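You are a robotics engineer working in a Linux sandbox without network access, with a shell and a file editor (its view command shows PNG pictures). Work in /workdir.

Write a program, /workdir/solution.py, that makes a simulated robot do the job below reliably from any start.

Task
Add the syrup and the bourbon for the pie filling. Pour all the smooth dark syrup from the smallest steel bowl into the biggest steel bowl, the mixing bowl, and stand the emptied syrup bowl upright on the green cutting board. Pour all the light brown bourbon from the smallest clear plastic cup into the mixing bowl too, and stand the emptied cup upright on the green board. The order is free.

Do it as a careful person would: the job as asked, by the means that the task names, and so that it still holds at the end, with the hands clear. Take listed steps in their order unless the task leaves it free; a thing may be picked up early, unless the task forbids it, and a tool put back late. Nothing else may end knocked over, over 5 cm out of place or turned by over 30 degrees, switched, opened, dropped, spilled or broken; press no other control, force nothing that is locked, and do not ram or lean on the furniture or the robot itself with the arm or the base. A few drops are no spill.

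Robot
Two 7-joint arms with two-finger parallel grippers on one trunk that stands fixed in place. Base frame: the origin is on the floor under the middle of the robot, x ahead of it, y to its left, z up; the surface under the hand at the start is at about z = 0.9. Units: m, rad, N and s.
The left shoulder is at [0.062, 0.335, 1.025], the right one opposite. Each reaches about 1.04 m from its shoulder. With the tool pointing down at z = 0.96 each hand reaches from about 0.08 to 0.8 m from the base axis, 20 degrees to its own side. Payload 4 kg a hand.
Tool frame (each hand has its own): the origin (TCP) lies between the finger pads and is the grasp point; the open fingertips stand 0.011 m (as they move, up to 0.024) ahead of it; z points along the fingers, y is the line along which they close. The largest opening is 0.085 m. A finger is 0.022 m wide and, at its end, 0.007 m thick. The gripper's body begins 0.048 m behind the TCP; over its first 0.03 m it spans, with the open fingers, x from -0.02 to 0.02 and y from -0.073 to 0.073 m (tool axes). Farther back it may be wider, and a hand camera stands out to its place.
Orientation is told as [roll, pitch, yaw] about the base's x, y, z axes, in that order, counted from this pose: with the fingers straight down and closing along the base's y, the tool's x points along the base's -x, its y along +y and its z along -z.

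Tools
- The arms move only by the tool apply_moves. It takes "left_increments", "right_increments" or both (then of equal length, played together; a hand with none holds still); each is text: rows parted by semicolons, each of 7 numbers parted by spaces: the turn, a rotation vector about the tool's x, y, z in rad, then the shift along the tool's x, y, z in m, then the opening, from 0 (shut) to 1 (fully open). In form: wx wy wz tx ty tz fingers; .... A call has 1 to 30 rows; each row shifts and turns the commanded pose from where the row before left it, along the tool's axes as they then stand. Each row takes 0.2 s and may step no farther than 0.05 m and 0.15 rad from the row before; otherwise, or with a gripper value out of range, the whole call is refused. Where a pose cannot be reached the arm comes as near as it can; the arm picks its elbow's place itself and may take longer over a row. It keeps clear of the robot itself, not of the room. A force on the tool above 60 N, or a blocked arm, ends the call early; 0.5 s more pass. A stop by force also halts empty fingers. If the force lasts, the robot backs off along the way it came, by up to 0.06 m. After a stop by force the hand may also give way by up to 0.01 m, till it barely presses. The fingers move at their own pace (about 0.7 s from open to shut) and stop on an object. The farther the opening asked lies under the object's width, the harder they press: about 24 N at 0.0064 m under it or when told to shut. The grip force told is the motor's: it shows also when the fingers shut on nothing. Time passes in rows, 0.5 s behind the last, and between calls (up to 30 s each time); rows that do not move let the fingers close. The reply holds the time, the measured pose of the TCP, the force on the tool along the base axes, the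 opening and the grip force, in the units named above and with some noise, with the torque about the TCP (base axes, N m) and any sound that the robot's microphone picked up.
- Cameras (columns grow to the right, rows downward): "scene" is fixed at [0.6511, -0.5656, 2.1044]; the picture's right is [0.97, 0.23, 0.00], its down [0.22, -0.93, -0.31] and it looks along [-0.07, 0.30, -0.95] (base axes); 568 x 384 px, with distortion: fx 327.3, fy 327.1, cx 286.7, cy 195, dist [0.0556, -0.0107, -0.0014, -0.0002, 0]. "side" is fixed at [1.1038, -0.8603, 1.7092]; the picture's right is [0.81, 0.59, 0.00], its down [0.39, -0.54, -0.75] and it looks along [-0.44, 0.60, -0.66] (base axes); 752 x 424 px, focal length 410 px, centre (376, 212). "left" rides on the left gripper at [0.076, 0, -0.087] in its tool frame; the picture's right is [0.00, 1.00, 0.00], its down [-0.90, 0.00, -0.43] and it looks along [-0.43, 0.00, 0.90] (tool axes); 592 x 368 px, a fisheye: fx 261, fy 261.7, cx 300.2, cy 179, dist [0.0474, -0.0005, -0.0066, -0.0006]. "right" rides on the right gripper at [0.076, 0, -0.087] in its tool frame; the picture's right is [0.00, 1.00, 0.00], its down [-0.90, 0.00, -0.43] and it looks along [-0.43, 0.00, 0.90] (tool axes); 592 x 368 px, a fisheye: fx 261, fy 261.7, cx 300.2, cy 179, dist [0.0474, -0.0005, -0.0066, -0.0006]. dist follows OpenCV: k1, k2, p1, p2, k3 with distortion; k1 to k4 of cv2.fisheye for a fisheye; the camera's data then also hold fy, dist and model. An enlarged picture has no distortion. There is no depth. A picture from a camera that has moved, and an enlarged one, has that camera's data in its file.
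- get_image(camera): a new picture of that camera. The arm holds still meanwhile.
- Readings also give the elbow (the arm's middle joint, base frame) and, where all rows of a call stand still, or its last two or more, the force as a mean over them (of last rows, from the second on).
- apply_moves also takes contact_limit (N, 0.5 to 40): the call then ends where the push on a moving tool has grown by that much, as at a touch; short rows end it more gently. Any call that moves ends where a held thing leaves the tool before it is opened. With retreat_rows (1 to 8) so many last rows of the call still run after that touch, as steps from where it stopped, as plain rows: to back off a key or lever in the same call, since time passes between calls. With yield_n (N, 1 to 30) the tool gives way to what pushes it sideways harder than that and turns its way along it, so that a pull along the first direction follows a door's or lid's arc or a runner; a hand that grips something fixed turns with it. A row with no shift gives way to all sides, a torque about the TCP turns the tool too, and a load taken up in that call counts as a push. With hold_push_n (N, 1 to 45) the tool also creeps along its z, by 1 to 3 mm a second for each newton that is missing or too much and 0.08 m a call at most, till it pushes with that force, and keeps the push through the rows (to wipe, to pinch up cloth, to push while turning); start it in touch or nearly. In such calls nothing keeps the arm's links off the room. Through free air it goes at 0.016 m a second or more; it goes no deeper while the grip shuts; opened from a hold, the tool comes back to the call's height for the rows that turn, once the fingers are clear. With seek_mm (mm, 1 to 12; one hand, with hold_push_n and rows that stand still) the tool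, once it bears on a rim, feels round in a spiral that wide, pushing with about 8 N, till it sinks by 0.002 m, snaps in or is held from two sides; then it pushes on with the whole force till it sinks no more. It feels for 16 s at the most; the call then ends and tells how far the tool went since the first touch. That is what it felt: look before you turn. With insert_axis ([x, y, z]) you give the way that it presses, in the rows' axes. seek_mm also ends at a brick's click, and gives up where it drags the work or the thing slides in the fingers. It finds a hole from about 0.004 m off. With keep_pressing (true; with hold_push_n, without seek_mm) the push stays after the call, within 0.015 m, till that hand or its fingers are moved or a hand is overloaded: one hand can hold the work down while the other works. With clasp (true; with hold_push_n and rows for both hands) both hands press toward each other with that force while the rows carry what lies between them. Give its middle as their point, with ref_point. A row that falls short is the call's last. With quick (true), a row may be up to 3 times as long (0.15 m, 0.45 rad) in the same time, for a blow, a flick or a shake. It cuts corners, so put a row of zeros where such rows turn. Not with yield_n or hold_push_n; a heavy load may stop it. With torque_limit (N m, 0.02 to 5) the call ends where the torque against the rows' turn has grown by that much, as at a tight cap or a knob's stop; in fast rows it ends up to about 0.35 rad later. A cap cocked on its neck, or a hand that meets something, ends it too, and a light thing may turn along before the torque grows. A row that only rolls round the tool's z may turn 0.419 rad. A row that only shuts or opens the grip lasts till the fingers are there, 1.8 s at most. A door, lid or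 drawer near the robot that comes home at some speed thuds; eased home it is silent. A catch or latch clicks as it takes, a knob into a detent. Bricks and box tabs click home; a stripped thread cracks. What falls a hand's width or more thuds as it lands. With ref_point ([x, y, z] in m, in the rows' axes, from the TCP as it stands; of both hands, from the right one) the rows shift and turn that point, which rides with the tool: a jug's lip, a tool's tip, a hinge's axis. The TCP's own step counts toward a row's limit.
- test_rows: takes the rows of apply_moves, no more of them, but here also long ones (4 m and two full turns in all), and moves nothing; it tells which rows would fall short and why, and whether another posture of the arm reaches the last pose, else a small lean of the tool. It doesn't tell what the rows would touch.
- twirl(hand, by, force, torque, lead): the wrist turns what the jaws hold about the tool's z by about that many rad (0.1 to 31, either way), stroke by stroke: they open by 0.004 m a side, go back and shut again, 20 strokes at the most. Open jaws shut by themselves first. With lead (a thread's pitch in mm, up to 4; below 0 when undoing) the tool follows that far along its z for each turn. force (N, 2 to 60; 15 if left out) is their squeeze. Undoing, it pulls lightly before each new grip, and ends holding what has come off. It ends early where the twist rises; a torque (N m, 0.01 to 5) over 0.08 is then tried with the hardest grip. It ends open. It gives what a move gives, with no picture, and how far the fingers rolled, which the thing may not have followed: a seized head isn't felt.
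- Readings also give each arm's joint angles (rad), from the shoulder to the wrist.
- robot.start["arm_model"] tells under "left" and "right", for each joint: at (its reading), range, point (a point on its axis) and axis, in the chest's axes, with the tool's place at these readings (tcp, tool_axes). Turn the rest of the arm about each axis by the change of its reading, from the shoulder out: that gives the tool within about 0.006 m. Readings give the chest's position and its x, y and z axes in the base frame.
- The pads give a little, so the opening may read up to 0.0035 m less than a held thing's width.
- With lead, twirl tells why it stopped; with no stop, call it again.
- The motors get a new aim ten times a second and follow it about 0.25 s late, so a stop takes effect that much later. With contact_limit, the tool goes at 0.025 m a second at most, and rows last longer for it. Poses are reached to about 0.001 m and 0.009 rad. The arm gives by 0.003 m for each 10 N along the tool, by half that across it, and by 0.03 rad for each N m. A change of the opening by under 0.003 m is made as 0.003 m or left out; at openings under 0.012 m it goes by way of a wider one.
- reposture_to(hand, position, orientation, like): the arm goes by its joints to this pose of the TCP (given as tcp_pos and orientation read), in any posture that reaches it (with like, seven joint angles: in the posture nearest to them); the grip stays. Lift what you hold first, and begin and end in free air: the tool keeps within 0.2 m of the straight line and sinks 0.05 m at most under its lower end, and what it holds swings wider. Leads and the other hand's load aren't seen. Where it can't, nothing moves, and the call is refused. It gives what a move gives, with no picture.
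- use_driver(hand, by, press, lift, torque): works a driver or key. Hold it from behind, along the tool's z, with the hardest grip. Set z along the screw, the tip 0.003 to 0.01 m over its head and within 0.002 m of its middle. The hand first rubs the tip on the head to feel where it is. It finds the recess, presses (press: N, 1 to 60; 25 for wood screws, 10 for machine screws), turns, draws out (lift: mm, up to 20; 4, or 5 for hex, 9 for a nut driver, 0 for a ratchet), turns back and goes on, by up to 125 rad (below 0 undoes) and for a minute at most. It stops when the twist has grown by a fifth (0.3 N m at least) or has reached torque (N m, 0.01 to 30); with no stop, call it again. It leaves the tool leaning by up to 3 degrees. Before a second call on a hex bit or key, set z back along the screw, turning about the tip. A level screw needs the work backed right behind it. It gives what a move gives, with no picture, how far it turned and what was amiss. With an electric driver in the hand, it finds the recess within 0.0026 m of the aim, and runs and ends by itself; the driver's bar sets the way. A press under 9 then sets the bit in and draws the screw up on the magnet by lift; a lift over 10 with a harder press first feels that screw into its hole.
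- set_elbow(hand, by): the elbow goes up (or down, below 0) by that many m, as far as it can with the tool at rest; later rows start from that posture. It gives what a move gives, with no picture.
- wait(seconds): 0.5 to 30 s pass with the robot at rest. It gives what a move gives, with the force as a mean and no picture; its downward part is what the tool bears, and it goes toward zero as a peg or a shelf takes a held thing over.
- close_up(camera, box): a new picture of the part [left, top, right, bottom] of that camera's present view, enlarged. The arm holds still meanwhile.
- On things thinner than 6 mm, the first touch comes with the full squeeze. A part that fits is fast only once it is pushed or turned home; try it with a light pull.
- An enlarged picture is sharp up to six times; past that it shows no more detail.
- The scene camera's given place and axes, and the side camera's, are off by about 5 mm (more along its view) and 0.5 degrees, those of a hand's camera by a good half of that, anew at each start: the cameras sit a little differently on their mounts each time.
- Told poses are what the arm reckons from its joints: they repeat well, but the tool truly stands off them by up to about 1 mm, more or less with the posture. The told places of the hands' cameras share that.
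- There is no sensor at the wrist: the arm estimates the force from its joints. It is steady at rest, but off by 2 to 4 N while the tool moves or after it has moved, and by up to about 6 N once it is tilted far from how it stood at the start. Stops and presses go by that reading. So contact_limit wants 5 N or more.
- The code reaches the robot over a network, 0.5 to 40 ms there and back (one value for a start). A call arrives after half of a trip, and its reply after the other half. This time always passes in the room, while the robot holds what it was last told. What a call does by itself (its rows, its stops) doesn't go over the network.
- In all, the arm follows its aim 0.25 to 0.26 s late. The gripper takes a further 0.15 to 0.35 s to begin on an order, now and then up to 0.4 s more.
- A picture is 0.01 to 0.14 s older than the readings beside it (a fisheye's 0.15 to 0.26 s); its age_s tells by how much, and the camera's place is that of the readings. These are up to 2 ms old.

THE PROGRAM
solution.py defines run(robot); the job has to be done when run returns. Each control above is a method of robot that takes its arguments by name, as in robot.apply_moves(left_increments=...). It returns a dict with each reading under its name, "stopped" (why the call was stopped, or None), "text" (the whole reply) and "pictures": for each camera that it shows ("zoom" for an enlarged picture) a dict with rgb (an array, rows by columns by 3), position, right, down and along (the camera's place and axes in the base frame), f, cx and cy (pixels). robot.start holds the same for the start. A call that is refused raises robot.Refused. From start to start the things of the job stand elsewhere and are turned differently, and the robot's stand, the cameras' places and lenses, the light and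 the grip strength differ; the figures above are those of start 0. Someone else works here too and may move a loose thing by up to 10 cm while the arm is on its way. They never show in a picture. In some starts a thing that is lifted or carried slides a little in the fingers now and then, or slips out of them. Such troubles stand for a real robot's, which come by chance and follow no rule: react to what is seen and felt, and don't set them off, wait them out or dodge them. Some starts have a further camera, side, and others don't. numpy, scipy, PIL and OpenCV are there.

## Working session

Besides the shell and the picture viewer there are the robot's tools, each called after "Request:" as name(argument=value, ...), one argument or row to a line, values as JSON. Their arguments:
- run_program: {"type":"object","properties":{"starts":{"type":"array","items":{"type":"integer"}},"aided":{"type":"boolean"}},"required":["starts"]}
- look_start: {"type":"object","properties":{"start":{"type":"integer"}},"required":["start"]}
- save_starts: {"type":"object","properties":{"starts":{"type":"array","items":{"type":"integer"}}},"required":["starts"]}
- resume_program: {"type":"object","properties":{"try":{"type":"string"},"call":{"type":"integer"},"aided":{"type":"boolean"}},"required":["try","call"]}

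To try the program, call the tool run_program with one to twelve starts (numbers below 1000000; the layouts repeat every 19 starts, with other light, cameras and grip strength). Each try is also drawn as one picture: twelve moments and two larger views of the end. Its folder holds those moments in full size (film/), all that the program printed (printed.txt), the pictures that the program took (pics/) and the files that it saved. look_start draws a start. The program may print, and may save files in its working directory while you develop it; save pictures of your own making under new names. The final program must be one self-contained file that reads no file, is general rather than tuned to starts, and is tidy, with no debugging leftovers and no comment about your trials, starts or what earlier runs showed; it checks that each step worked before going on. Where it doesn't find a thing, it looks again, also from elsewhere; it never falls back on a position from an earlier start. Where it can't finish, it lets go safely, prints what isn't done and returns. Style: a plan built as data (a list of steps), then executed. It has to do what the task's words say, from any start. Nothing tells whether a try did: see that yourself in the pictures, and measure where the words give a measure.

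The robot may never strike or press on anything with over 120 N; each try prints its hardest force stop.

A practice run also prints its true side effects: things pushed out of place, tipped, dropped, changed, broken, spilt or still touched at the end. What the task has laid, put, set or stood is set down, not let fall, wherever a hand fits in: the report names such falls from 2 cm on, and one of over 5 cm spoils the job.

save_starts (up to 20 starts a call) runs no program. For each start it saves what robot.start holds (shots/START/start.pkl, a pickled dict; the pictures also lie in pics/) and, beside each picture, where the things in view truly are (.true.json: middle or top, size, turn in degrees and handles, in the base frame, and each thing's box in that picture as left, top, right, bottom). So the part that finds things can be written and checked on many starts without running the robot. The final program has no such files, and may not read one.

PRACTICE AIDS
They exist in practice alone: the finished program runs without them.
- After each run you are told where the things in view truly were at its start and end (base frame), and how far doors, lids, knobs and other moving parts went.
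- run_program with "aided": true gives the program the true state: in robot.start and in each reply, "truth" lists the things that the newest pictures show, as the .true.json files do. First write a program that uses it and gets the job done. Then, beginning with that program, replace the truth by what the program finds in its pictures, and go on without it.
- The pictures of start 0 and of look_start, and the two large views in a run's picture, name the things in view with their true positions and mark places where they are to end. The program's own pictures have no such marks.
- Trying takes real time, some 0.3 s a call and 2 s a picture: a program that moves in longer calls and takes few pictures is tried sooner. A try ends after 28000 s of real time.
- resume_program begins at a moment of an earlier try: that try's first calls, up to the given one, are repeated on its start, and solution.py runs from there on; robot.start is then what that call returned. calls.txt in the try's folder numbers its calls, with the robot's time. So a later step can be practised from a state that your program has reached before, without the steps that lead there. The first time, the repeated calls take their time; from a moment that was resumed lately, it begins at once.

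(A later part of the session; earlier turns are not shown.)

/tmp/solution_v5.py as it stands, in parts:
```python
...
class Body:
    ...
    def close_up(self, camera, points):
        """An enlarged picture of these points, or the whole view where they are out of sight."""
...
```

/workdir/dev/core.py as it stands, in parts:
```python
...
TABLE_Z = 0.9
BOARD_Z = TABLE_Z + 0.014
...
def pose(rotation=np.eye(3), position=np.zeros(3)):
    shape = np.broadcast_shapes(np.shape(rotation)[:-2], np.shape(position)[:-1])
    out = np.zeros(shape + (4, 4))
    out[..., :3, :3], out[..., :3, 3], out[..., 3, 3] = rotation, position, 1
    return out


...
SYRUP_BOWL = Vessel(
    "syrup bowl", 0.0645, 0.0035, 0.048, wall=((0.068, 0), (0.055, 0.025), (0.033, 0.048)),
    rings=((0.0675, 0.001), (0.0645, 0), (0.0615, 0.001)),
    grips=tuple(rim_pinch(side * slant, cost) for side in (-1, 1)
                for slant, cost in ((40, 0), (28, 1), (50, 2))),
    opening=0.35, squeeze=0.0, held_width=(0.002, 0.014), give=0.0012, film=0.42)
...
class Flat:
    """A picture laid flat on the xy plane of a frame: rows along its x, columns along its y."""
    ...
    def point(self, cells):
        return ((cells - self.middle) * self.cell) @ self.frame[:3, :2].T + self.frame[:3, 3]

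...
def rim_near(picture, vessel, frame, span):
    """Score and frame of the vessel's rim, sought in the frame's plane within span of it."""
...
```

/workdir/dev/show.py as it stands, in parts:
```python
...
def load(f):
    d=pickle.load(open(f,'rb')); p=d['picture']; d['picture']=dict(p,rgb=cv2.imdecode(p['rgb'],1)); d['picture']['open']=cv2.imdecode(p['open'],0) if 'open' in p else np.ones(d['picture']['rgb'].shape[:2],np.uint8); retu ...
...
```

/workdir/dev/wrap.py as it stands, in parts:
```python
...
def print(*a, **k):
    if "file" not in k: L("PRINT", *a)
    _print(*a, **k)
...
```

```bash
cd /workdir && grep -n "def close_up" -A32 solution.py; grep -n "def rim_near" -A30 solution.py; grep -n "^class Flat" -A28 solution.py; grep -n "^LIKELY_RIM\|^PART_OF_RIM\|^BOARD_Z\|^TABLE_Z\|TABLE_Z, BOARD_Z" solution.py; grep -n "def brown_share" -A22 solution.py
```

```text
862:    def close_up(self, camera, points):
863-        """An enlarged picture of these points, or the whole view where they are out of sight."""
864-        view = dict(self.cameras[camera])
865-        if camera in HANDS:
866-            right, down, along, position = (self.tool(camera) @ self.mounts[camera])[:3].T
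867-            view.update(right=right, down=down, along=along, position=position)
868-        points = points + self.camera_error(camera)
869-        pixels, size = project(view, points), view["rgb"].shape[1::-1]
870-        low, high = np.clip(pixels.min(axis=0), 0, size), np.clip(pixels.max(axis=0), 0, size)
871-        if (high - low).min() < 12:
872-            return self.picture(camera)
873-        reply = self.robot.close_up(camera=camera, box=[int(edge) for edge in (*low, *high)])
874-        return self.prepared(camera, reply["pictures"]["zoom"])
875-
876-
877-# ---------------------------------------------------------------- what is where
878-
879-SURE_RIM = 0.58             # the least roundness that tells a rim from other round things
880-LIKELY_RIM = 0.47           # the least roundness of a rim that is where it is expected
881-PART_OF_RIM = 0.22          # the least roundness of a mostly hidden rim that is just where it was
882-MOVED_AT_MOST = 0.11        # by someone else
883-EDGE_MARGIN = 0.038         # kept free between a vessel's foot and an edge
884-NO_TOLLS = np.zeros((1, 3))
885-
886-
887-class Kitchen:
888-    """What the cameras have shown of the table."""
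889-
890-    def __init__(self, body):
891-        self.body = body
892-        self.fixed_cameras = [camera for camera in ("scene", "side") if camera in body.cameras]
893-        self.rims = {}          # vessel: the middle of its rim, while it stands
894-        self.others = []        # middle and radius of the other bowls and cups
312:def rim_near(picture, vessel, frame, span):
313-    """Score and frame of the vessel's rim, sought in the frame's plane within span of it."""
314-    cell = vessel.bead / 3
315-    flat = Flat(picture, frame, vessel.radius + 2 * vessel.bead + span, cell)
316-    score = flat.roundness(vessel.rim, 0.7 * vessel.bead)
317-    score[np.linalg.norm(flat.points - frame[:3, 3], axis=-1) > span] = 0
318-    i, j = np.unravel_index(score.argmax(), score.shape)
319-    if score[i, j] <= 0:
320-        return 0.0, frame
321-    top = np.maximum(score[i - 2:i + 3, j - 2:j + 3] - 0.85 * score[i, j], 0)
322-    nudge = (np.mgrid[-2:3, -2:3] * top).sum(axis=(1, 2)) / top.sum()
323-    return float(score[i, j]), pose(frame[:3, :3], flat.point(np.array([i, j]) + nudge))
324-
325-
326-def seat_in_fingers(picture, vessel, tool, held):
327-    """Score and tool-axes frame of a held vessel that may have slid or swung between the pads."""
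328-    flat = Flat(picture, tool @ held, vessel.radius + 0.03, vessel.bead / 3)
329-    rings = np.array([circle(radius, -depth, 48) for radius, depth in vessel.rings])
330-
331-    def seats(slides):
332-        return pose(turn_about(Y, slides[..., 3]), slides[..., :3]) @ held
333-
334-    score, slide = flat.fit(lambda slides: carried((tool @ seats(slides))[:, None], rings),
335-                            limits=[0.012, 0.003, 0.012, 0.28], counts=(9, 3, 9, 9))
336-    return score, seats(slide)
337-
338-
339-def finger_offset(picture, tool):
340-    """Score, and how far from their true place the open fingers show, in the tool's axes."""
341-    top, tip, root, face, back = 0.011, 0.011, -0.022, 0.0435, 0.0495
342-    ends = np.array([[(top, face, root), (top, face, tip)], [(top, back, root), (top, back, tip)],
232:class Flat:
233-    """A picture laid flat on the xy plane of a frame: rows along its x, columns along its y."""
234-
235-    def __init__(self, picture, frame, half, cell):
236-        self.frame, self.cell, self.eye = frame, cell, picture["position"]
237-        self.middle = np.ceil(np.broadcast_to(half, 2) / cell).astype(int)
238-        cells = np.moveaxis(np.indices(2 * self.middle + 1), 0, -1)
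239-        self.points = self.point(cells)
240-        pixels = (project(picture, self.points) - 0.5).astype(np.float32)
241-        rgb = picture["rgb"].astype(np.float32)
242-        stride = np.linalg.norm(np.diff(pixels, axis=0), axis=-1)
243-        if np.median(stride) > 1.3:
244-            rgb = blurred(rgb, min(0.4 * float(np.median(stride)), 4))
245-        self.rgb = cv2.remap(rgb, pixels, None, cv2.INTER_CUBIC, borderMode=cv2.BORDER_REPLICATE)
246-        self.rgb = self.rgb.clip(0, 255)
247-        self.seen = cv2.remap(picture["open"], pixels, None, cv2.INTER_NEAREST) > 0
248-        self._edges = None
249-
250-    def point(self, cells):
251-        return ((cells - self.middle) * self.cell) @ self.frame[:3, :2].T + self.frame[:3, 3]
252-
253-    def cells_behind(self, points):
254-        """Where points in space show in it."""
255-        inverse = np.linalg.inv(self.frame)
256-        eye, rays = inverse[:3] @ [*self.eye, 1], (points - self.eye) @ inverse[:3, :3].T
257-        return (eye[:2] - rays[..., :2] * eye[2] / rays[..., 2:]) / self.cell + self.middle
258-
259-    @property
260-    def edges(self):
22:TABLE_Z = 0.9
23:BOARD_Z = TABLE_Z + 0.014
880:LIKELY_RIM = 0.47           # the least roundness of a rim that is where it is expected
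881:PART_OF_RIM = 0.22          # the least roundness of a mostly hidden rim that is just where it was
429:def brown_share(picture, vessel, frame):
430-    """The share of the vessel's mouth in which a brown liquid shows."""
431-    flat = Flat(picture, frame, vessel.rim, vessel.rim / 30)
432-    mouth = np.linalg.norm(flat.points - frame[:3, 3], axis=-1) < vessel.rim - 2 * vessel.bead
433-    red, green, blue = np.moveaxis(flat.rgb, -1, 0)
434-    return float(np.mean((flat.seen & (red > 1.2 * green + 2) & (red > 1.2 * blue + 2))[mouth]))
435-
436-
437-# ---------------------------------------------------------------- the arm's model
438-
439-TOOL_LENGTH = 0.31          # from the wrist's bend to the TCP
440-EASY_REACH = 0.68           # from the shoulder to the wrist, with the elbow still well bent
441-FAR_REACH = 0.71            # the same, for short moves next to a standing vessel
442-TOOL_DOWN = np.diag([-1.0, 1.0, -1.0])
443-
444-
445-class Arm:
446-    """Kinematics for many joint vectors at once."""
447-
448-    def __init__(self, start, hand):
449-        model, chest = start["arm_model"][hand], np.array(start["chest position"])
450-        self.hand, self.at = hand, np.array(model["at"])
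451-        self.low, self.high = np.array(model["range"]).T
```

```bash
cd /workdir/dev && cat > t_res2.py <<'E'
import glob,json,cv2,numpy as np
from core import *
def pic(f):
    d=json.load(open(f[:-4]+'.json')); d={k:(np.array(v) if isinstance(v,list) else v) for k,v in d.items()}
    d['rgb']=cv2.imread(f)[...,::-1].copy(); d['open']=np.ones(d['rgb'].shape[:2],np.uint8); return d
def centre_ray(p,z):
    h,w=p['rgb'].shape[:2]
    r=p['along']+p['right']*(w/2-p['cx'])/p['f']+p['down']*(h/2-p['cy'])/p['f']
    return p['position']+r*(z-p['position'][2])/r[2]
def disc(p,z):
    s,fr=rim_near(p,SYRUP_BOWL,pose(position=centre_ray(p,z)),0.03)
    best=None
    flat=Flat(p,pose(position=fr[:3,3]),0.07,0.0003)
    g=flat.rgb; lum=g.sum(-1)
    # dark brown blob
    m=((g[...,0]>1.15*g[...,1]+1)&(g[...,0]>1.15*g[...,2]+1)&(lum<260)&(np.linalg.norm(flat.points-fr[:3,3],axis=-1)<0.06)).astype(np.uint8)
    m=cv2.morphologyEx(cv2.medianBlur(m,9),cv2.MORPH_OPEN,np.ones((15,15),np.uint8))
    cs,_=cv2.findContours(m,cv2.RETR_EXTERNAL,cv2.CHAIN_APPROX_NONE); c=max(cs,key=cv2.contourArea)[:,0,::-1].astype(float)
    P=flat.point(c)[:,:2]; keep=np.ones(len(P),bool)
    for _ in range(8):
        A=np.c_[2*P[keep],np.ones(keep.sum())]; x=np.linalg.lstsq(A,(P[keep]**2).sum(1),rcond=None)[0]
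        R=np.sqrt(x[2]+x[:2]@x[:2]); e=np.abs(np.linalg.norm(P-x[:2],axis=1)-R); keep=e<=max(np.percentile(e,70),0.0003)
    eye=p['position']; k=np.linalg.norm(fr[:2,3]-eye[:2])/np.linalg.norm(x[:2]-eye[:2])
    return s,(k-1)*(eye[2]-z),R*k,np.median(e)
rows=[]
for d in sorted(glob.glob('../runs/039_start*')+glob.glob('../runs/040_start*')):
    z=sorted(glob.glob(d+'/pics/*_zoom.png'))
    s,depth,R,e=disc(pic(z[-3]),BOARD_Z+0.048)
    rows.append((depth,R)); print(d[-4:],'rim %.2f  disc depth under rim %.1f mm  radius %.1f mm  fit %.2f'%(s,depth*1e3,R*1e3,e*1e3))
rows=np.array(rows)*1e3; print('median',np.median(rows,0),'spread',np.percentile(rows,[10,90],axis=0))
p=pic('../runs/040_start5032/pics/029_zoom.png'); print('5032 029',rim_near(p,SYRUP_BOWL,pose(position=centre_ray(p,TABLE_Z+0.048)),0.03)[0])
p=pic('../runs/040_start5032/pics/033_zoom.png'); print('5032 033 (no finger mask)',rim_near(p,SYRUP_BOWL,pose(position=centre_ray(p,TABLE_Z+0.048)),0.03)[0])
E
python t_res2.py
```

```text
5009 rim 0.79  disc depth under rim 35.3 mm  radius 29.5 mm  fit 0.09
5010 rim 0.78  disc depth under rim 45.6 mm  radius 29.8 mm  fit 0.09
5011 rim 0.81  disc depth under rim 45.5 mm  radius 29.9 mm  fit 0.10
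5012 rim 0.82  disc depth under rim 52.0 mm  radius 30.5 mm  fit 0.11
5013 rim 0.80  disc depth under rim 49.2 mm  radius 29.5 mm  fit 0.21
5014 rim 0.75  disc depth under rim 47.8 mm  radius 30.2 mm  fit 0.11
5015 rim 0.79  disc depth under rim 52.8 mm  radius 30.3 mm  fit 0.09
5016 rim 0.79  disc depth under rim 47.6 mm  radius 30.0 mm  fit 0.09
5017 rim 0.79  disc depth under rim 51.8 mm  radius 30.3 mm  fit 0.10
5018 rim 0.84  disc depth under rim 55.6 mm  radius 30.4 mm  fit 0.06
5019 rim 0.79  disc depth under rim 48.8 mm  radius 30.2 mm  fit 0.10
5020 rim 0.83  disc depth under rim 48.6 mm  radius 30.5 mm  fit 0.07
5021 rim 0.80  disc depth under rim 52.0 mm  radius 30.4 mm  fit 0.09
5022 rim 0.79  disc depth under rim 55.1 mm  radius 30.4 mm  fit 0.10
5023 rim 0.80  disc depth under rim 46.0 mm  radius 30.2 mm  fit 0.07
5024 rim 0.81  disc depth under rim 54.4 mm  radius 30.6 mm  fit 0.09
5025 rim 0.81  disc depth under rim 53.6 mm  radius 30.8 mm  fit 0.10
5026 rim 0.82  disc depth under rim 53.1 mm  radius 30.3 mm  fit 0.09
5027 rim 0.82  disc depth under rim 51.7 mm  radius 30.2 mm  fit 0.11
5028 rim 0.80  disc depth under rim 53.1 mm  radius 30.4 mm  fit 0.09
5029 rim 0.81  disc depth under rim 51.7 mm  radius 29.8 mm  fit 0.13
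5030 rim 0.79  disc depth under rim 49.3 mm  radius 29.9 mm  fit 0.08
5031 rim 0.80  disc depth under rim 49.0 mm  radius 29.9 mm  fit 0.13
5032 rim 0.79  disc depth under rim 48.7 mm  radius 29.6 mm  fit 0.27
median [50.46923309 30.23099184] spread [[45.72984573 29.65349143]
 [54.15181111 30.4760824 ]]
5032 029 0.49677222967147827
5032 033 (no finger mask) 0.2816924750804901
```

```bash
cd /workdir && ls runs | sed 's/_.*//' | sort | uniq -c | tr '\n' ';'; echo; for d in runs/00[0-9]_* runs/01[0-9]_*; do t=$(grep -o "FULL_TILT = np.radians([0-9]*)" $d/solution.py 2>/dev/null | head -1); w=$(grep -c wait $d/calls.txt); echo "$d | $t | waits $w | $(tail -1 $d/calls.txt) | $(tail -1 $d/printed.txt | cut -c1-70)"; done | head -90
```

```text
      1 002;      1 003;      1 004;      1 005;      1 006;      6 007;      1 008;      1 009;     12 010;      1 011;      1 012;      1 013;      1 014;      1 015;      1 016;      1 017;      6 018;     12 019;     10 021;     10 022;      4 023;     10 024;     12 025;     12 026;      1 027;      1 028;      1 029;      1 030;      1 031;      1 032;      4 033;     12 034;     12 035;      2 036;      4 037;     12 038;     12 039;     12 040;
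runs/002_start0 |  | waits 1 | 9 2.7 s wait | dict_keys(['stopped', 'text', 't', 'left_tcp_pos', 'left_orientation',
runs/003_start0 |  | waits 1 | 17 32.2 s close_up |    fk err [ 0.6  0.3 -0.7]
runs/004_start0 |  | waits 4 | 61 67.3 s close_up |    end expected [ 0.3269 -0.3412  1.009 ] 0.0 true {'name': 'syrup bow
runs/005_start0 |  | waits 7 | 55 79.0 s close_up | back t 75.5 err mm [-1.8 -0.3 -2.4] mrad [ 4.  6. -1.] q [ 1.49  0.52 
runs/006_start0 | FULL_TILT = np.radians(112) | waits 8 | 89 184.2 s reposture_to | 
runs/007_start1 | FULL_TILT = np.radians(112) | waits 8 | 89 185.2 s reposture_to | 
runs/007_start11 | FULL_TILT = np.radians(112) | waits 8 | 90 194.6 s reposture_to | 
runs/007_start12 | FULL_TILT = np.radians(112) | waits 8 | 89 188.1 s reposture_to | 
runs/007_start16 | FULL_TILT = np.radians(112) | waits 1 | 23 42.2 s close_up | Not done: the syrup bowl is no longer where it was
runs/007_start4 | FULL_TILT = np.radians(112) | waits 8 | 88 187.8 s reposture_to | 
runs/007_start7 | FULL_TILT = np.radians(112) | waits 1 | 28 39.5 s close_up | Not done: the syrup bowl is no longer where it was
runs/008_start11 |  | waits 14 | 81 145.7 s wait | 0.054 (144.7, 0.0591, 27.9, None) 0.0591 23.5 None
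runs/009_start11 |  | waits 32 | 117 191.5 s wait | 0.058 (190.5, 0.0636, 21.5, None) 0.0636 20.9 None
runs/010_start10 | FULL_TILT = np.radians(112) | waits 8 | 89 194.3 s reposture_to | 
runs/010_start13 | FULL_TILT = np.radians(112) | waits 2 | 29 50.0 s apply_moves | Not done: the left hand didn't get there: stopped in row 9 (left hand)
runs/010_start14 | FULL_TILT = np.radians(112) | waits 2 | 27 46.3 s apply_moves | Not done: the right hand didn't get there: the arm fell short
runs/010_start15 | FULL_TILT = np.radians(112) | waits 2 | 29 49.8 s apply_moves | Not done: the left hand didn't get there: stopped in row 7 (left hand)
runs/010_start17 | FULL_TILT = np.radians(112) | waits 8 | 90 194.5 s reposture_to | 
runs/010_start18 | FULL_TILT = np.radians(112) | waits 8 | 89 186.0 s reposture_to | 
runs/010_start2 | FULL_TILT = np.radians(112) | waits 8 | 91 196.5 s reposture_to | 
runs/010_start3 | FULL_TILT = np.radians(112) | waits 8 | 90 192.8 s reposture_to | 
runs/010_start5 | FULL_TILT = np.radians(112) | waits 8 | 91 186.6 s reposture_to | 
runs/010_start6 | FULL_TILT = np.radians(112) | waits 8 | 90 188.5 s reposture_to | 
runs/010_start8 | FULL_TILT = np.radians(112) | waits 8 | 92 192.2 s reposture_to | 
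runs/010_start9 | FULL_TILT = np.radians(112) | waits 8 | 89 190.6 s reposture_to | 
runs/011_start15 | FULL_TILT = np.radians(112) | waits 2 | 31 50.4 s apply_moves | 3 50.4 [0.7946, 0.2376, 1.004] 0.0 32.6 [-1.7, -0.8, -1.2] [([0.831, 0
runs/012_start14 |  | waits 2 | 27 46.3 s apply_moves | chest axes: [[1.0, 0.0, -0.0001], [0.0, 1.0, 0.0], [0.0001, 0.0, 1.0]]
runs/013_start15 | FULL_TILT = np.radians(112) | waits 2 | 38 54.3 s apply_moves | 11 54.3 1.045 0.0056 40.0 -7.0 [([0.85, 0.286, 1.032], 9)]  
runs/014_start15 | FULL_TILT = np.radians(112) | waits 2 | 33 51.0 s apply_moves | 6 51.0 1.02 0.0048 38.0 -4.5 [([0.838, 0.291, 0.996], 3)]  
runs/015_start15 | FULL_TILT = np.radians(112) | waits 2 | 33 51.0 s apply_moves | 6 51.0 1.0154 0.0056 39.2 -4.8 [([0.839, 0.29, 0.996], 3)]  
runs/016_start8 | FULL_TILT = np.radians(112) | waits 25 | 141 217.5 s apply_moves | (-40, 22, 0.012) w5.6 tilt3 dz-26 | w5.6 tilt3 dz-26 | w12.8 tilt0 dz-
runs/017_start6 | FULL_TILT = np.radians(112) | waits 23 | 131 208.8 s apply_moves | (-60, 22, 0.018) w9.5 tilt3 dz-16 | w9.5 tilt3 dz-16 | w0.0 tilt0 dz-6
runs/018_start13 | FULL_TILT = np.radians(112) | waits 12 | 138 245.0 s close_up | The job is done.
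runs/018_start14 | FULL_TILT = np.radians(112) | waits 8 | 115 210.9 s close_up | The job is done.
runs/018_start15 | FULL_TILT = np.radians(112) | waits 8 | 110 202.5 s close_up | The job is done.
runs/018_start16 | FULL_TILT = np.radians(112) | waits 8 | 109 201.6 s close_up | The job is done.
runs/018_start3 | FULL_TILT = np.radians(112) | waits 8 | 110 206.9 s close_up | The job is done.
runs/018_start7 | FULL_TILT = np.radians(112) | waits 8 | 118 208.1 s close_up | The job is done.
runs/019_start19 | FULL_TILT = np.radians(112) | waits 8 | 115 202.9 s close_up | The job is done.
runs/019_start20 | FULL_TILT = np.radians(112) | waits 8 | 121 217.2 s close_up | The job is done.
runs/019_start21 | FULL_TILT = np.radians(112) | waits 8 | 122 212.4 s close_up | The job is done.
runs/019_start23 | FULL_TILT = np.radians(112) | waits 8 | 120 218.6 s close_up | The job is done.
runs/019_start25 | FULL_TILT = np.radians(112) | waits 8 | 121 204.2 s close_up | The job is done.
runs/019_start27 | FULL_TILT = np.radians(112) | waits 8 | 117 212.8 s close_up | The job is done.
runs/019_start29 | FULL_TILT = np.radians(112) | waits 21 | 224 312.9 s close_up | The job is done.
runs/019_start30 | FULL_TILT = np.radians(112) | waits 18 | 285 359.2 s close_up | Not done: see the empty bourbon cup on the board.
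runs/019_start31 | FULL_TILT = np.radians(112) | waits 8 | 115 205.4 s close_up | The job is done.
runs/019_start32 | FULL_TILT = np.radians(112) | waits 8 | 117 217.4 s close_up | The job is done.
runs/019_start34 | FULL_TILT = np.radians(112) | waits 8 | 120 210.0 s close_up | The job is done.
runs/019_start36 | FULL_TILT = np.radians(112) | waits 11 | 126 221.2 s close_up | The job is done.
```

```bash
cd /workdir && cat dev/build.sh; cat dev/diag.py | head -60; sed -n 40,110p runs/040_start5021/calls.txt | tr '\n' ';'; grep -n "def pouring" -A26 solution.py
```

```text
#!/bin/bash
cd /workdir/dev; cat p1_geometry.py p2_vision.py p3_planning.py p4_body.py p5_job.py > core.py
if [ "$1" = final ]; then cp core.py ../solution.py; else cat core.py wrap.py > ../solution.py; fi
python3 -c "import ast;ast.parse(open('../solution.py').read())"

DEEPER, FINE = %s
def run(robot):
    b = Body.__new__(Body); b.robot, b.state = robot, robot.start; b.opening = dict(left=0.35, right=1.0)
    arm = Arm.__new__(Arm); arm.shoulder = np.array([0.062, 0.335, 1.025]); h = "left"
    def show(tag):
        r = robot.get_image(camera=h); t = [t for t in r["truth"] if t["name"] == "syrup bowl"]
        T = b.tool(h)
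        if t: print(tag, "t %%.1f z %%.3f w %%.1f F %%.1f" %% (b.state["t"], T[2, 3], b.width(h) * 1e3, b.state["left_grip_force"]), np.round((np.linalg.inv(T) @ [*t[0]["centre"], 1])[:3] * 1e3, 1), t[0]["tilt"], b.state.get("stopped"))
        else: print(tag, "unseen", b.state["t"], b.width(h))
    show("start")
    if DEEPER:
        T = b.tool(h); down = -Z + T[:3, 1] * T[2, 1]; down /= np.linalg.norm(down)
        b.move(h, shifted(T, DEEPER * down), speed=0.05); show("deeper")
    b.set_fingers(h, 0.0); show("shut")
    T = b.tool(h)
    for rise, reach in ((0.04, FAR_REACH), (0.157, EASY_REACH)):
        goal = arm.drawn_in(shifted(T, rise * Z), reach)
        if rise < 0.1 or not FINE: b.move(h, goal, speed=0.04); show("up")
        else:
            for p in blend(b.tool(h), goal, np.linspace(0, 1, 13)[1:]):
                if b.width(h) < 0.002: break
                b.play(h, p[None]); show("fine")
    for k in range(2):
        if b.width(h) < 0.002: break
        b.move(h, shifted(b.tool(h), (0.1 if k %% 2 else -0.1) * Y), speed=0.08); show("side")
40 78.2 s apply_moves;41 82.7 s apply_moves;42 87.2 s wait;43 87.2 s close_up;44 93.5 s apply_moves;45 93.5 s close_up;46 93.5 s close_up;47 93.6 s close_up;48 98.0 s apply_moves;49 98.0 s close_up;50 98.1 s close_up;51 101.2 s apply_moves;52 101.2 s close_up;53 102.2 s apply_moves;54 105.8 s apply_moves;55 107.1 s apply_moves;56 108.1 s wait;57 110.6 s apply_moves;58 110.6 s close_up;59 112.8 s apply_moves;60 121.8 s reposture_to;61 121.8 s get_image;62 122.0 s close_up;63 122.0 s get_image;64 123.3 s close_up;65 123.4 s get_image;66 124.6 s close_up;67 124.7 s get_image;68 124.8 s close_up;69 125.0 s get_image;70 131.6 s reposture_to;71 132.3 s apply_moves;72 133.3 s wait;73 133.3 s get_image;74 134.4 s close_up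;75 137.2 s apply_moves;76 137.2 s close_up;77 138.2 s apply_moves;78 142.1 s apply_moves;79 142.1 s close_up;80 144.0 s apply_moves;81 145.0 s wait;82 147.3 s apply_moves;83 152.8 s apply_moves;84 152.8 s close_up;85 152.9 s close_up;86 159.6 s apply_moves;87 161.5 s apply_moves;88 161.5 s close_up;89 161.7 s close_up;90 168.2 s apply_moves;91 172.7 s apply_moves;92 177.2 s wait;93 177.3 s close_up;94 183.5 s apply_moves;95 183.5 s close_up;96 183.6 s close_up;97 183.7 s close_up;98 190.7 s apply_moves;99 192.8 s apply_moves;100 192.8 s close_up;101 192.9 s close_up;102 196.0 s apply_moves;103 196.0 s close_up;104 197.3 s apply_moves;105 200.8 s apply_moves;106 201.9 s apply_moves;107 202.9 s wait;108 205.4 s apply_moves;109 205.4 s close_up;110 207.8 s apply_moves;680:    def pouring(vessel, held, mixing, lip, way, tilts):
681-        """Tool poses that tilt the vessel toward the bearing way, its lip over the mixing bowl."""
682-        lip, way = np.asarray(lip)[..., None], np.asarray(way)[..., None]
683-        tipping = turn_about(Z, way) @ turn_about(Y, tilts)
684-        frames = pose(tipping @ turn_about(Z, -lip), -vessel.rim * tipping[..., 0])
685-        tools = frames @ np.linalg.inv(held)
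686-        balls = hand_balls(vessel.opening)[:-2]
687-        lowest = np.minimum((carried(tools, balls[:, :3])[..., 2] - balls[:, 3]).min(axis=-1),
688-                            carried(frames, vessel.outline)[..., 2].min(axis=-1))
689-        margin = np.interp(tilts, [0, 0.6], [0.035, 0.022])
690-        target = mixing - 0.015 * turn_about(Z, way)[..., 0]
691-        return shifted(tools, target + (margin - lowest)[..., None] * Z)
692-
693-    def pour(self, vessel, grip, held, joints, tool, mixing):
694-        """The best way to pour. Its stops: the pose over the mixing bowl, lip and bearing."""
695-        lips, ways = np.array(list(product(grip.lips, np.radians(np.arange(0, 360, 12))))).T
696-        tilting = self.pouring(vessel, held, mixing, lips, ways, np.linspace(0, FULL_TILT, 13))
697-        wrists = backed(tilting, TOOL_LENGTH)[..., :3, 3]
698-        reach = np.linalg.norm(wrists - self.arm.shoulder, axis=-1).max(axis=1)
699-        fit = np.argsort(reach)[:max(10, np.sum(reach < 0.73))]
700-        lips, ways, tilting = lips[fit], ways[fit], tilting[fit]
701-        paths = np.concatenate([through(tool, tilting[:, 0], steps=14), tilting], axis=1)
702-        cost, _ = self.weigh(joints, paths, vessel, held)
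703-        best = cost.argmin()
704-        back = np.concatenate([paths[best], tilting[best, ::-1]])
705-        last = self.arm.follow(joints, back[None])[0][0, -1]
706-        return Way(cost[best], [tilting[best, 0], lips[best], ways[best]], joints, last)
```

```bash
cd /workdir/dev && cat > t_res3.py <<'E'
import glob,cv2,numpy as np,os,re
exec(open('t_res2.py').read().split('rows=[]')[0])
ims=[]
for d in sorted(glob.glob('../runs/0[123]*_start*')):
    if 'The job is done' not in open(d+'/printed.txt').read(): continue
    z=sorted(glob.glob(d+'/pics/*_zoom.png'))
    if len(z)<5: continue
    try: s,depth,R,e=disc(pic(z[-3]),BOARD_Z+0.048)
    except Exception as x: s,R,e=0,0,9
    if not (0.0285<R<0.0315):
        print(d,'%.2f %.1f %.2f'%(s,R*1e3,e*1e3))
        im=cv2.resize(cv2.imread(z[-3]),(200,200)); cv2.putText(im,d[8:].replace('start',''),(3,16),0,0.6,(0,255,255),2); ims.append(im)
while len(ims)%6: ims.append(np.zeros_like(ims[0]))
cv2.imwrite('/tmp/odd.png',np.vstack([np.hstack(ims[i:i+6]) for i in range(0,len(ims),6)]))
E
python t_res3.py
```

```text
../runs/018_start13 0.00 0.0 9000.00
../runs/018_start14 0.00 0.0 9000.00
../runs/018_start15 0.00 0.0 9000.00
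../runs/018_start16 0.00 0.0 9000.00
../runs/018_start3 0.00 0.0 9000.00
../runs/018_start7 0.00 0.0 9000.00
../runs/021_start37 0.80 27.8 1.26
../runs/022_start39 0.00 0.0 9000.00
../runs/022_start48 0.80 25.2 1.13
../runs/023_start43 0.79 27.8 0.64
../runs/023_start61 0.84 14.4 0.90
../runs/024_start101 0.80 24.1 1.64
../runs/026_start2008 0.78 23.7 0.98
../runs/026_start2009 0.79 22.2 1.89
../runs/034_start3005 0.00 0.0 9000.00
../runs/034_start3008 0.00 0.0 9000.00
../runs/035_start3023 0.00 0.0 9000.00
../runs/038_start4021 0.00 0.0 9000.00
../runs/038_start4028 0.00 0.0 9000.00
```

View /tmp/odd.png

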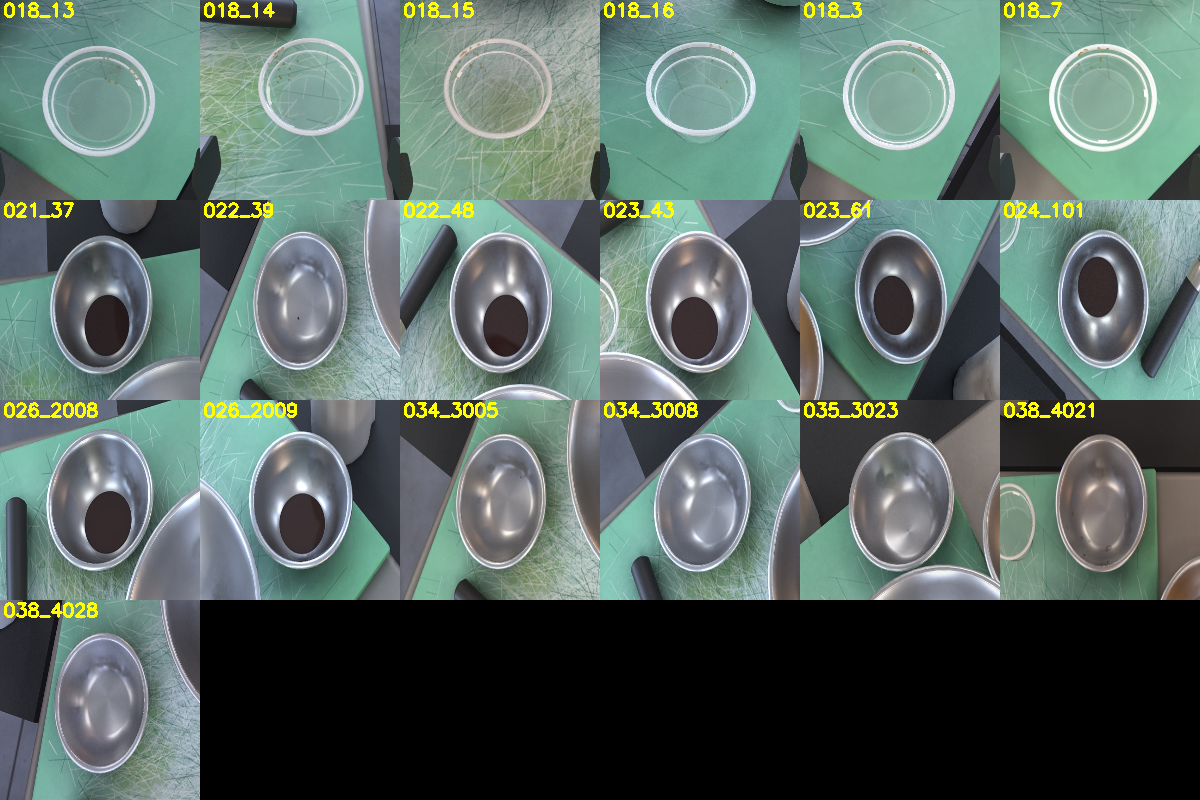

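```bash
cd /workdir && for d in 022_start39 034_start3005 034_start3008 035_start3023 038_start4021 038_start4028 040_start5021 040_start5022 039_start5015; do echo "== $d: $(cat runs/$d/printed.txt | tr '\n' '|' | cut -c1-200)"; awk '{printf "%s:%s:%s ", $1,$2,substr($4,1,4)}' runs/$d/calls.txt | cut -d' ' -f30-62; done
```

```text
== 022_start39: Trouble in the step 'stand the syrup bowl on the board': the left hand didn't get there: stopped in row 11 (left hand): the held thing left the tool; the commanded pose is now the measured one.|The sy
30:45.5:appl 31:50.9:appl 32:51.0:clos 33:51.1:clos 34:58.0:appl 35:60.9:appl 36:61.0:clos 37:61.2:clos 38:63.3:appl 39:63.3:clos 40:63.5:clos 41:70.1:appl 42:74.6:appl 43:79.2:wait 44:79.2:clos 45:85.5:appl 46:85.5:clos 47:85.7:clos 48:85.8:clos 49:90.7:appl 50:90.7:clos 51:90.8:clos 52:93.6:appl 53:95.1:wait 54:96.2:appl 55:97.3:wait 56:99.8:appl 57:101.3:appl 58:108.0:repo 59:108.0:get_ 60:108.2:clos 61:108.3:get_ 62:109.9:clos
== 034_start3005: The job is done.|
30:46.8:wait 31:49.1:appl 32:54.7:appl 33:54.7:clos 34:54.9:clos 35:61.5:appl 36:65.3:appl 37:65.3:clos 38:65.5:clos 39:72.8:appl 40:77.5:appl 41:82.0:wait 42:82.1:clos 43:89.1:appl 44:89.1:clos 45:89.2:clos 46:89.4:clos 47:94.1:appl 48:94.1:clos 49:94.2:clos 50:97.6:appl 51:97.6:clos 52:99.0:appl 53:102.2:appl 54:103.3:appl 55:104.3:wait 56:106.9:appl 57:106.9:clos 58:109.1:appl 59:115.5:repo 60:115.6:get_ 61:115.8:clos 62:115.9:get_
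== 034_start3008: The job is done.|
30:41.4:wait 31:43.7:appl 32:49.0:appl 33:49.0:clos 34:49.1:clos 35:55.8:appl 36:59.3:appl 37:59.3:clos 38:59.4:clos 39:66.0:appl 40:70.5:appl 41:75.0:wait 42:75.0:clos 43:81.2:appl 44:81.2:clos 45:81.3:clos 46:81.4:clos 47:85.9:appl 48:85.9:clos 49:86.0:clos 50:89.2:appl 51:89.2:clos 52:90.4:appl 53:93.7:appl 54:94.8:appl 55:95.8:wait 56:98.3:appl 57:98.3:clos 58:100.5:appl 59:106.6:repo 60:106.6:get_ 61:106.8:clos 62:106.8:get_
== 035_start3023: The job is done.|
30:47.1:wait 31:49.5:appl 32:55.0:appl 33:55.0:clos 34:55.1:clos 35:61.9:appl 36:65.4:appl 37:65.4:clos 38:65.5:clos 39:72.1:appl 40:76.6:appl 41:81.2:wait 42:81.2:clos 43:87.4:appl 44:87.4:clos 45:87.5:clos 46:87.7:clos 47:93.8:appl 48:93.8:clos 49:93.9:clos 50:97.0:appl 51:97.0:clos 52:98.2:appl 53:101.4:appl 54:102.5:appl 55:103.6:wait 56:106.1:appl 57:106.1:clos 58:108.3:appl 59:118.9:repo 60:118.9:get_ 61:119.1:clos 62:119.2:get_
== 038_start4021: The job is done.|
30:53.0:appl 31:54.0:wait 32:56.4:appl 33:61.9:appl 34:61.9:clos 35:62.0:clos 36:68.7:appl 37:71.7:appl 38:71.7:clos 39:71.8:clos 40:79.2:appl 41:84.5:appl 42:89.0:wait 43:89.0:clos 44:95.3:appl 45:95.3:clos 46:95.4:clos 47:95.5:clos 48:102.0:appl 49:102.0:clos 50:102.2:clos 51:105.2:appl 52:105.3:clos 53:106.5:appl 54:109.4:appl 55:110.8:appl 56:112.1:appl 57:113.2:wait 58:115.7:appl 59:115.7:clos 60:117.9:appl 61:125.7:repo 62:125.7:get_
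== 038_start4028: The job is done.|
30:56.2:appl 31:57.2:wait 32:59.5:appl 33:65.0:appl 34:65.0:clos 35:65.1:clos 36:71.7:appl 37:74.4:appl 38:74.4:clos 39:74.5:clos 40:81.1:appl 41:85.6:appl 42:90.1:wait 43:90.1:clos 44:96.3:appl 45:96.3:clos 46:96.4:clos 47:96.4:clos 48:100.9:appl 49:100.9:clos 50:101.0:clos 51:104.1:appl 52:104.1:clos 53:105.3:appl 54:108.5:appl 55:109.6:appl 56:110.6:wait 57:113.1:appl 58:113.1:clos 59:115.2:appl 60:121.6:repo 61:121.6:get_ 62:121.8:clos
== 040_start5021: The job is done.|
30:53.1:appl 31:54.1:wait 32:56.4:appl 33:61.9:appl 34:61.9:clos 35:62.0:clos 36:68.7:appl 37:71.6:appl 38:71.6:clos 39:71.7:clos 40:78.2:appl 41:82.7:appl 42:87.2:wait 43:87.2:clos 44:93.5:appl 45:93.5:clos 46:93.5:clos 47:93.6:clos 48:98.0:appl 49:98.0:clos 50:98.1:clos 51:101.2:appl 52:101.2:clos 53:102.2:appl 54:105.8:appl 55:107.1:appl 56:108.1:wait 57:110.6:appl 58:110.6:clos 59:112.8:appl 60:121.8:repo 61:121.8:get_ 62:122.0:clos
== 040_start5022: The job is done.|
30:54.8:wait 31:57.1:appl 32:62.7:appl 33:62.7:clos 34:62.8:clos 35:69.7:appl 36:73.0:appl 37:73.1:clos 38:73.2:clos 39:79.8:appl 40:84.3:appl 41:88.8:wait 42:88.8:clos 43:95.0:appl 44:95.0:clos 45:95.1:clos 46:95.2:clos 47:99.7:appl 48:99.7:clos 49:99.8:clos 50:102.9:appl 51:102.9:clos 52:104.2:appl 53:107.7:appl 54:109.0:appl 55:110.0:wait 56:112.6:appl 57:112.6:clos 58:114.7:appl 59:120.7:repo 60:120.7:get_ 61:120.9:clos 62:121.0:get_
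== 039_start5015: The job is done.|
30:46.9:appl 31:50.8:appl 32:50.9:clos 33:52.0:appl 34:53.1:wait 35:55.4:appl 36:61.0:appl 37:61.0:clos 38:61.1:clos 39:67.8:appl 40:71.2:appl 41:71.2:clos 42:71.4:clos 43:78.0:appl 44:82.5:appl 45:87.1:wait 46:87.1:clos 47:93.3:appl 48:93.4:clos 49:93.5:clos 50:93.6:clos 51:99.3:appl 52:99.4:clos 53:99.5:clos 54:102.6:appl 55:102.7:clos 56:103.7:appl 57:107.3:appl 58:108.7:appl 59:109.7:wait 60:112.2:appl 61:112.3:clos 62:114.5:appl
```

```bash
cd /workdir/dev && cat t_fill.py | head -40; cat > t_res4.py <<'E'
import glob,cv2,numpy as np,os,re
exec(open('t_res2.py').read().split('rows=[]')[0])
clean={'022_start39','034_start3005','034_start3008','035_start3023','038_start4021','038_start4028'}
out=[]
for d in sorted(glob.glob('../runs/0[234]*_start*')):
    if 'The job is done' not in open(d+'/printed.txt').read(): continue
    z=sorted(glob.glob(d+'/pics/*_zoom.png'))
    best=None
    for f in z[4:9]:
        p=pic(f)
        if p['position'][2]<1.6: continue
        s,fr=rim_near(p,SYRUP_BOWL,pose(position=centre_ray(p,TABLE_Z+0.048)),0.03)
        if s>0.6:
            try:
                flat=Flat(p,fr,0.07,0.0005); g=flat.rgb
                m=((g[...,0]>1.15*g[...,1]+1)&(g[...,0]>1.15*g[...,2]+1)&(np.linalg.norm(flat.points-fr[:3,3],axis=-1)<0.061)).astype(np.uint8)
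                m=cv2.morphologyEx(cv2.medianBlur(m,5),cv2.MORPH_OPEN,np.ones((9,9),np.uint8))
                cs,_=cv2.findContours(m,cv2.RETR_EXTERNAL,cv2.CHAIN_APPROX_NONE); c=max(cs,key=cv2.contourArea)
                best=cv2.minEnclosingCircle(c)[1]*0.5; break
            except Exception: pass
    if best: out.append((best,d[8:]))
for r,d in sorted(out): print('%.1f %s %s'%(r,d,'CLEAN' if d in clean else ''),end=' ; ')
E
python t_res4.py
```

```text
from show import *
import glob
for f in sorted(glob.glob('../runs/0[01][067]_start*/log.txt'),key=lambda f:int(f.split('start')[1].split('/')[0])):
    out=[]
    for name in ('syrup bowl','bourbon cup'):
        ds=[load(g) for g in sorted(glob.glob(f[:-7]+'d_*_measure.pkl'))]
        ds=[d for d in ds if d['vessel']==name and d['camera'] in HANDS][:2]
        if not ds: continue
        v=V[name]; res=[]
        for d in ds[1:]:
            best=(0,)
            for dep in np.arange(0.004,0.04,0.001):
                fr=pose(position=d['found']-dep*Z)
                pl=Plan(d['picture'],fr,v.rim,0.0007)
                r=np.linalg.norm(pl.points-fr[:3,3],axis=-1)
                R,G,B=np.moveaxis(pl.rgb,-1,0); br=(R>1.2*G+2)&(R>1.2*B+2)
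                off=pl.points-fr[:3,3]; ang=np.arctan2(off[...,1],off[...,0])
                ex,ey=pl.edges; al=ex*np.cos(2*ang)+ey*np.sin(2*ang)
                for rad in np.arange(0.55,0.98,0.01)*v.rim:
                    s=br[(r<rad)&(r>rad-0.003)].mean()-br[(r>rad)&(r<rad+0.003)].mean()
                    if s>best[0]: best=(s,dep,rad)
            res.append('%.2f depth %.0f r %.0f'%(best[0],best[1]*1e3,best[2]*1e3))
        out.append(name[:5]+' '+' | '.join(res))
    print(f.split('/')[2],out)
16.0 024_start101  ; 34.6 039_start5015  ; 41.0 040_start5023  ; 41.3 039_start5017  ; 41.6 035_start3025  ; 43.8 035_start3016  ; 44.3 038_start4032  ; 45.5 038_start4029  ; 46.2 038_start4022  ; 47.6 024_start108  ; 48.6 038_start4024  ; 48.9 025_start118  ; 49.1 039_start5018  ; 49.3 026_start2003  ; 50.7 035_start3019  ; 50.9 022_start39 CLEAN ; 51.0 023_start50  ; 51.3 034_start3012  ; 51.4 022_start50  ; 51.7 026_start2008  ; 51.7 024_start102  ; 51.8 026_start2005  ; 51.9 022_start49  ; 51.9 038_start4026  ; 53.0 039_start5013  ; 53.1 035_start3022  ; 53.2 034_start3003  ; 53.2 033_start16  ; 53.2 037_start16  ; 53.2 021_start35  ; 53.3 040_start5028  ; 53.5 040_start5030  ; 53.6 038_start4023  ; 53.6 040_start5029  ; 53.7 038_start4025  ; 53.8 040_start5031  ; 53.9 038_start4028 CLEAN ; 54.0 022_start48  ; 54.0 034_start3008 CLEAN ; 54.2 021_start33  ; 54.2 024_start106  ; 54.3 040_start5022  ; 54.4 039_start5014  ; 54.4 021_start37  ; 54.5 034_start3011  ; 54.6 025_start110  ; 54.8 026_start2013  ; 54.8 023_start54  ; 55.1 033_start12  ; 55.1 025_start120  ; 55.1 021_start30  ; 55.2 040_start5032  ; 55.3 035_start3015  ; 55.3 024_start100  ; 55.3 040_start5024  ; 55.4 040_start5021  ; 55.4 025_start113  ; 55.5 035_start3020  ; 55.5 038_start4027  ; 55.6 024_start105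  ; 55.7 034_start3009  ; 56.0 033_start2  ; 56.0 026_start2011  ; 56.1 034_start3007  ; 56.2 025_start121  ; 56.2 026_start2009  ; 56.2 024_start107  ; 56.3 022_start38  ; 56.4 024_start109  ; 56.5 033_start10  ; 56.5 023_start43  ; 56.6 040_start5026  ; 56.6 024_start104  ; 56.7 039_start5012  ; 56.7 024_start103  ; 56.8 039_start5016  ; 56.9 025_start112  ; 57.2 026_start2004  ; 57.3 034_start3006  ; 57.4 022_start52  ; 57.5 034_start3004  ; 57.7 039_start5009  ; 57.7 025_start117  ; 57.8 021_start26  ; 57.8 039_start5011  ; 57.9 036_start3014  ; 57.9 037_start3014  ; 57.9 035_start3021  ; 58.0 034_start3002  ; 58.1 026_start2010  ; 58.1 038_start4021 CLEAN ; 58.1 022_start44  ; 58.2 036_start3017  ; 58.2 025_start115  ; 58.2 037_start4  ; 58.3 039_start5010  ; 58.3 021_start22  ; 58.3 039_start5020  ; 58.3 022_start55  ; 58.4 023_start61  ; 58.4 040_start5027  ; 58.7 026_start2012  ; 58.7 022_start60  ; 58.8 034_start3010  ; 59.1 025_start114  ; 59.2 039_start5019  ; 59.4 021_start24  ; 59.4 038_start4031  ; 59.4 040_start5025  ; 59.5 021_start29  ; 59.5 034_start3013  ; 59.6 035_start3024  ; 59.6 035_start3023 CLEAN ; 59.9 025_start119  ; 59.9 034_start3005 CLEAN ; 60.1 025_start111  ; 60.1 026_start111  ; 60.1 035_start3018  ; 60.1 037_start17  ; 60.3 025_start116  ; 60.3 038_start4030  ; 60.3 021_start28  ; 60.8 021_start41  ; 
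```

```bash
cd /workdir && python - <<'E'
import glob,cv2,numpy as np,re,json
rows=[]
for d in ['034_start3005','035_start3023','038_start4021','040_start5021','040_start5022','039_start5015']:
    calls=[l.split() for l in open(f'runs/{d}/calls.txt')]
    names=[c[3] for c in calls]; ts=[float(c[1]) for c in calls]
    k=next(i for i in range(1,len(calls)) if names[i]=='wait' and ts[i]-ts[i-1]>4)
    nz=sum(n=='close_up' for n in names[:k])
    z=sorted(glob.glob(f'runs/{d}/pics/*_zoom.png'))
    ims=[cv2.resize(cv2.imread(z[i]),(330,250)) for i in (nz-2,nz,nz+1)]
    t=np.hstack(ims); cv2.putText(t,d,(3,16),0,0.6,(0,255,255),2); rows.append(t)
cv2.imwrite('/tmp/tilt.png',np.hstack([np.vstack(rows[:3]),np.vstack(rows[3:])]))
E
```

```text
(no output)
```

View /tmp/tilt.png

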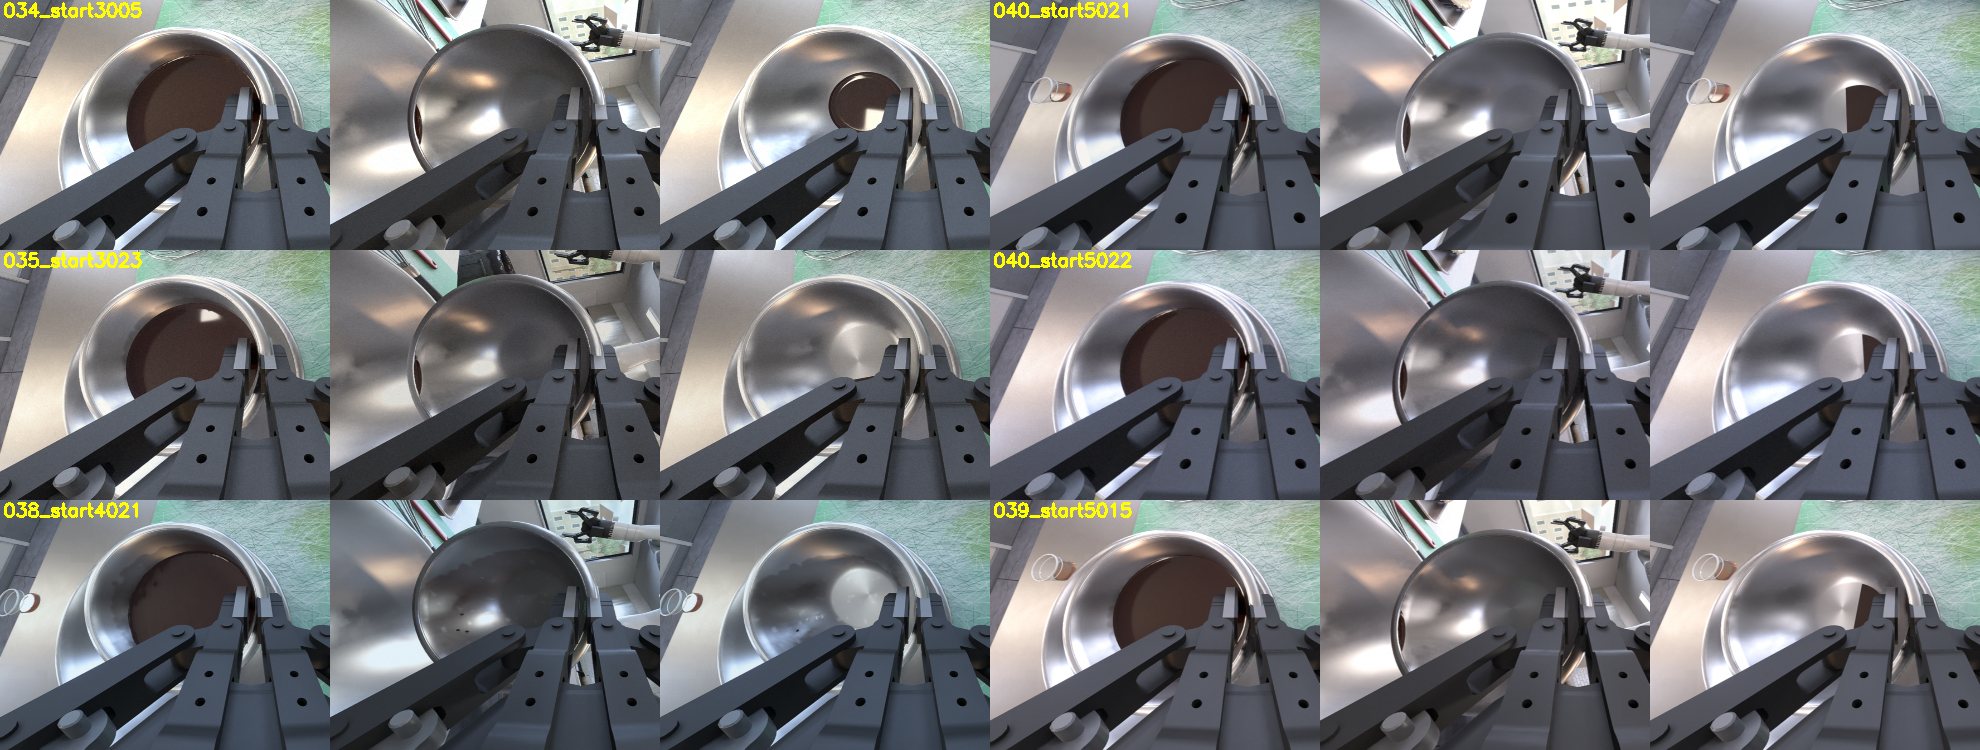

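```bash
cd /workdir && cmp solution.py /tmp/solution_v5.py && cp solution.py /workdir/dev/final_v5.py && cat > solution.py <<'E'
def run(robot):
    for seconds in (0.5, 10, 30, 30):
        robot.wait(seconds=seconds)
        robot.close_up(camera="left", box=[100, 60, 400, 300])
E
sed -n 42,43p runs/040_start5021/calls.txt; cat $(ls runs/040_start5021/pics/*_zoom.json | sed -n 16p)
```

```text
42 87.2 s wait
43 87.2 s close_up
{"position": [0.7956, -0.0902, 2.1562], "right": [-0.0993, 0.9951, 0.0], "down": [0.9691, 0.0967, -0.2268], "along": [-0.2257, -0.0225, -0.9739], "f": 880.6, "cx": 350.0, "cy": 187.9, "age_s": 0.079}
```

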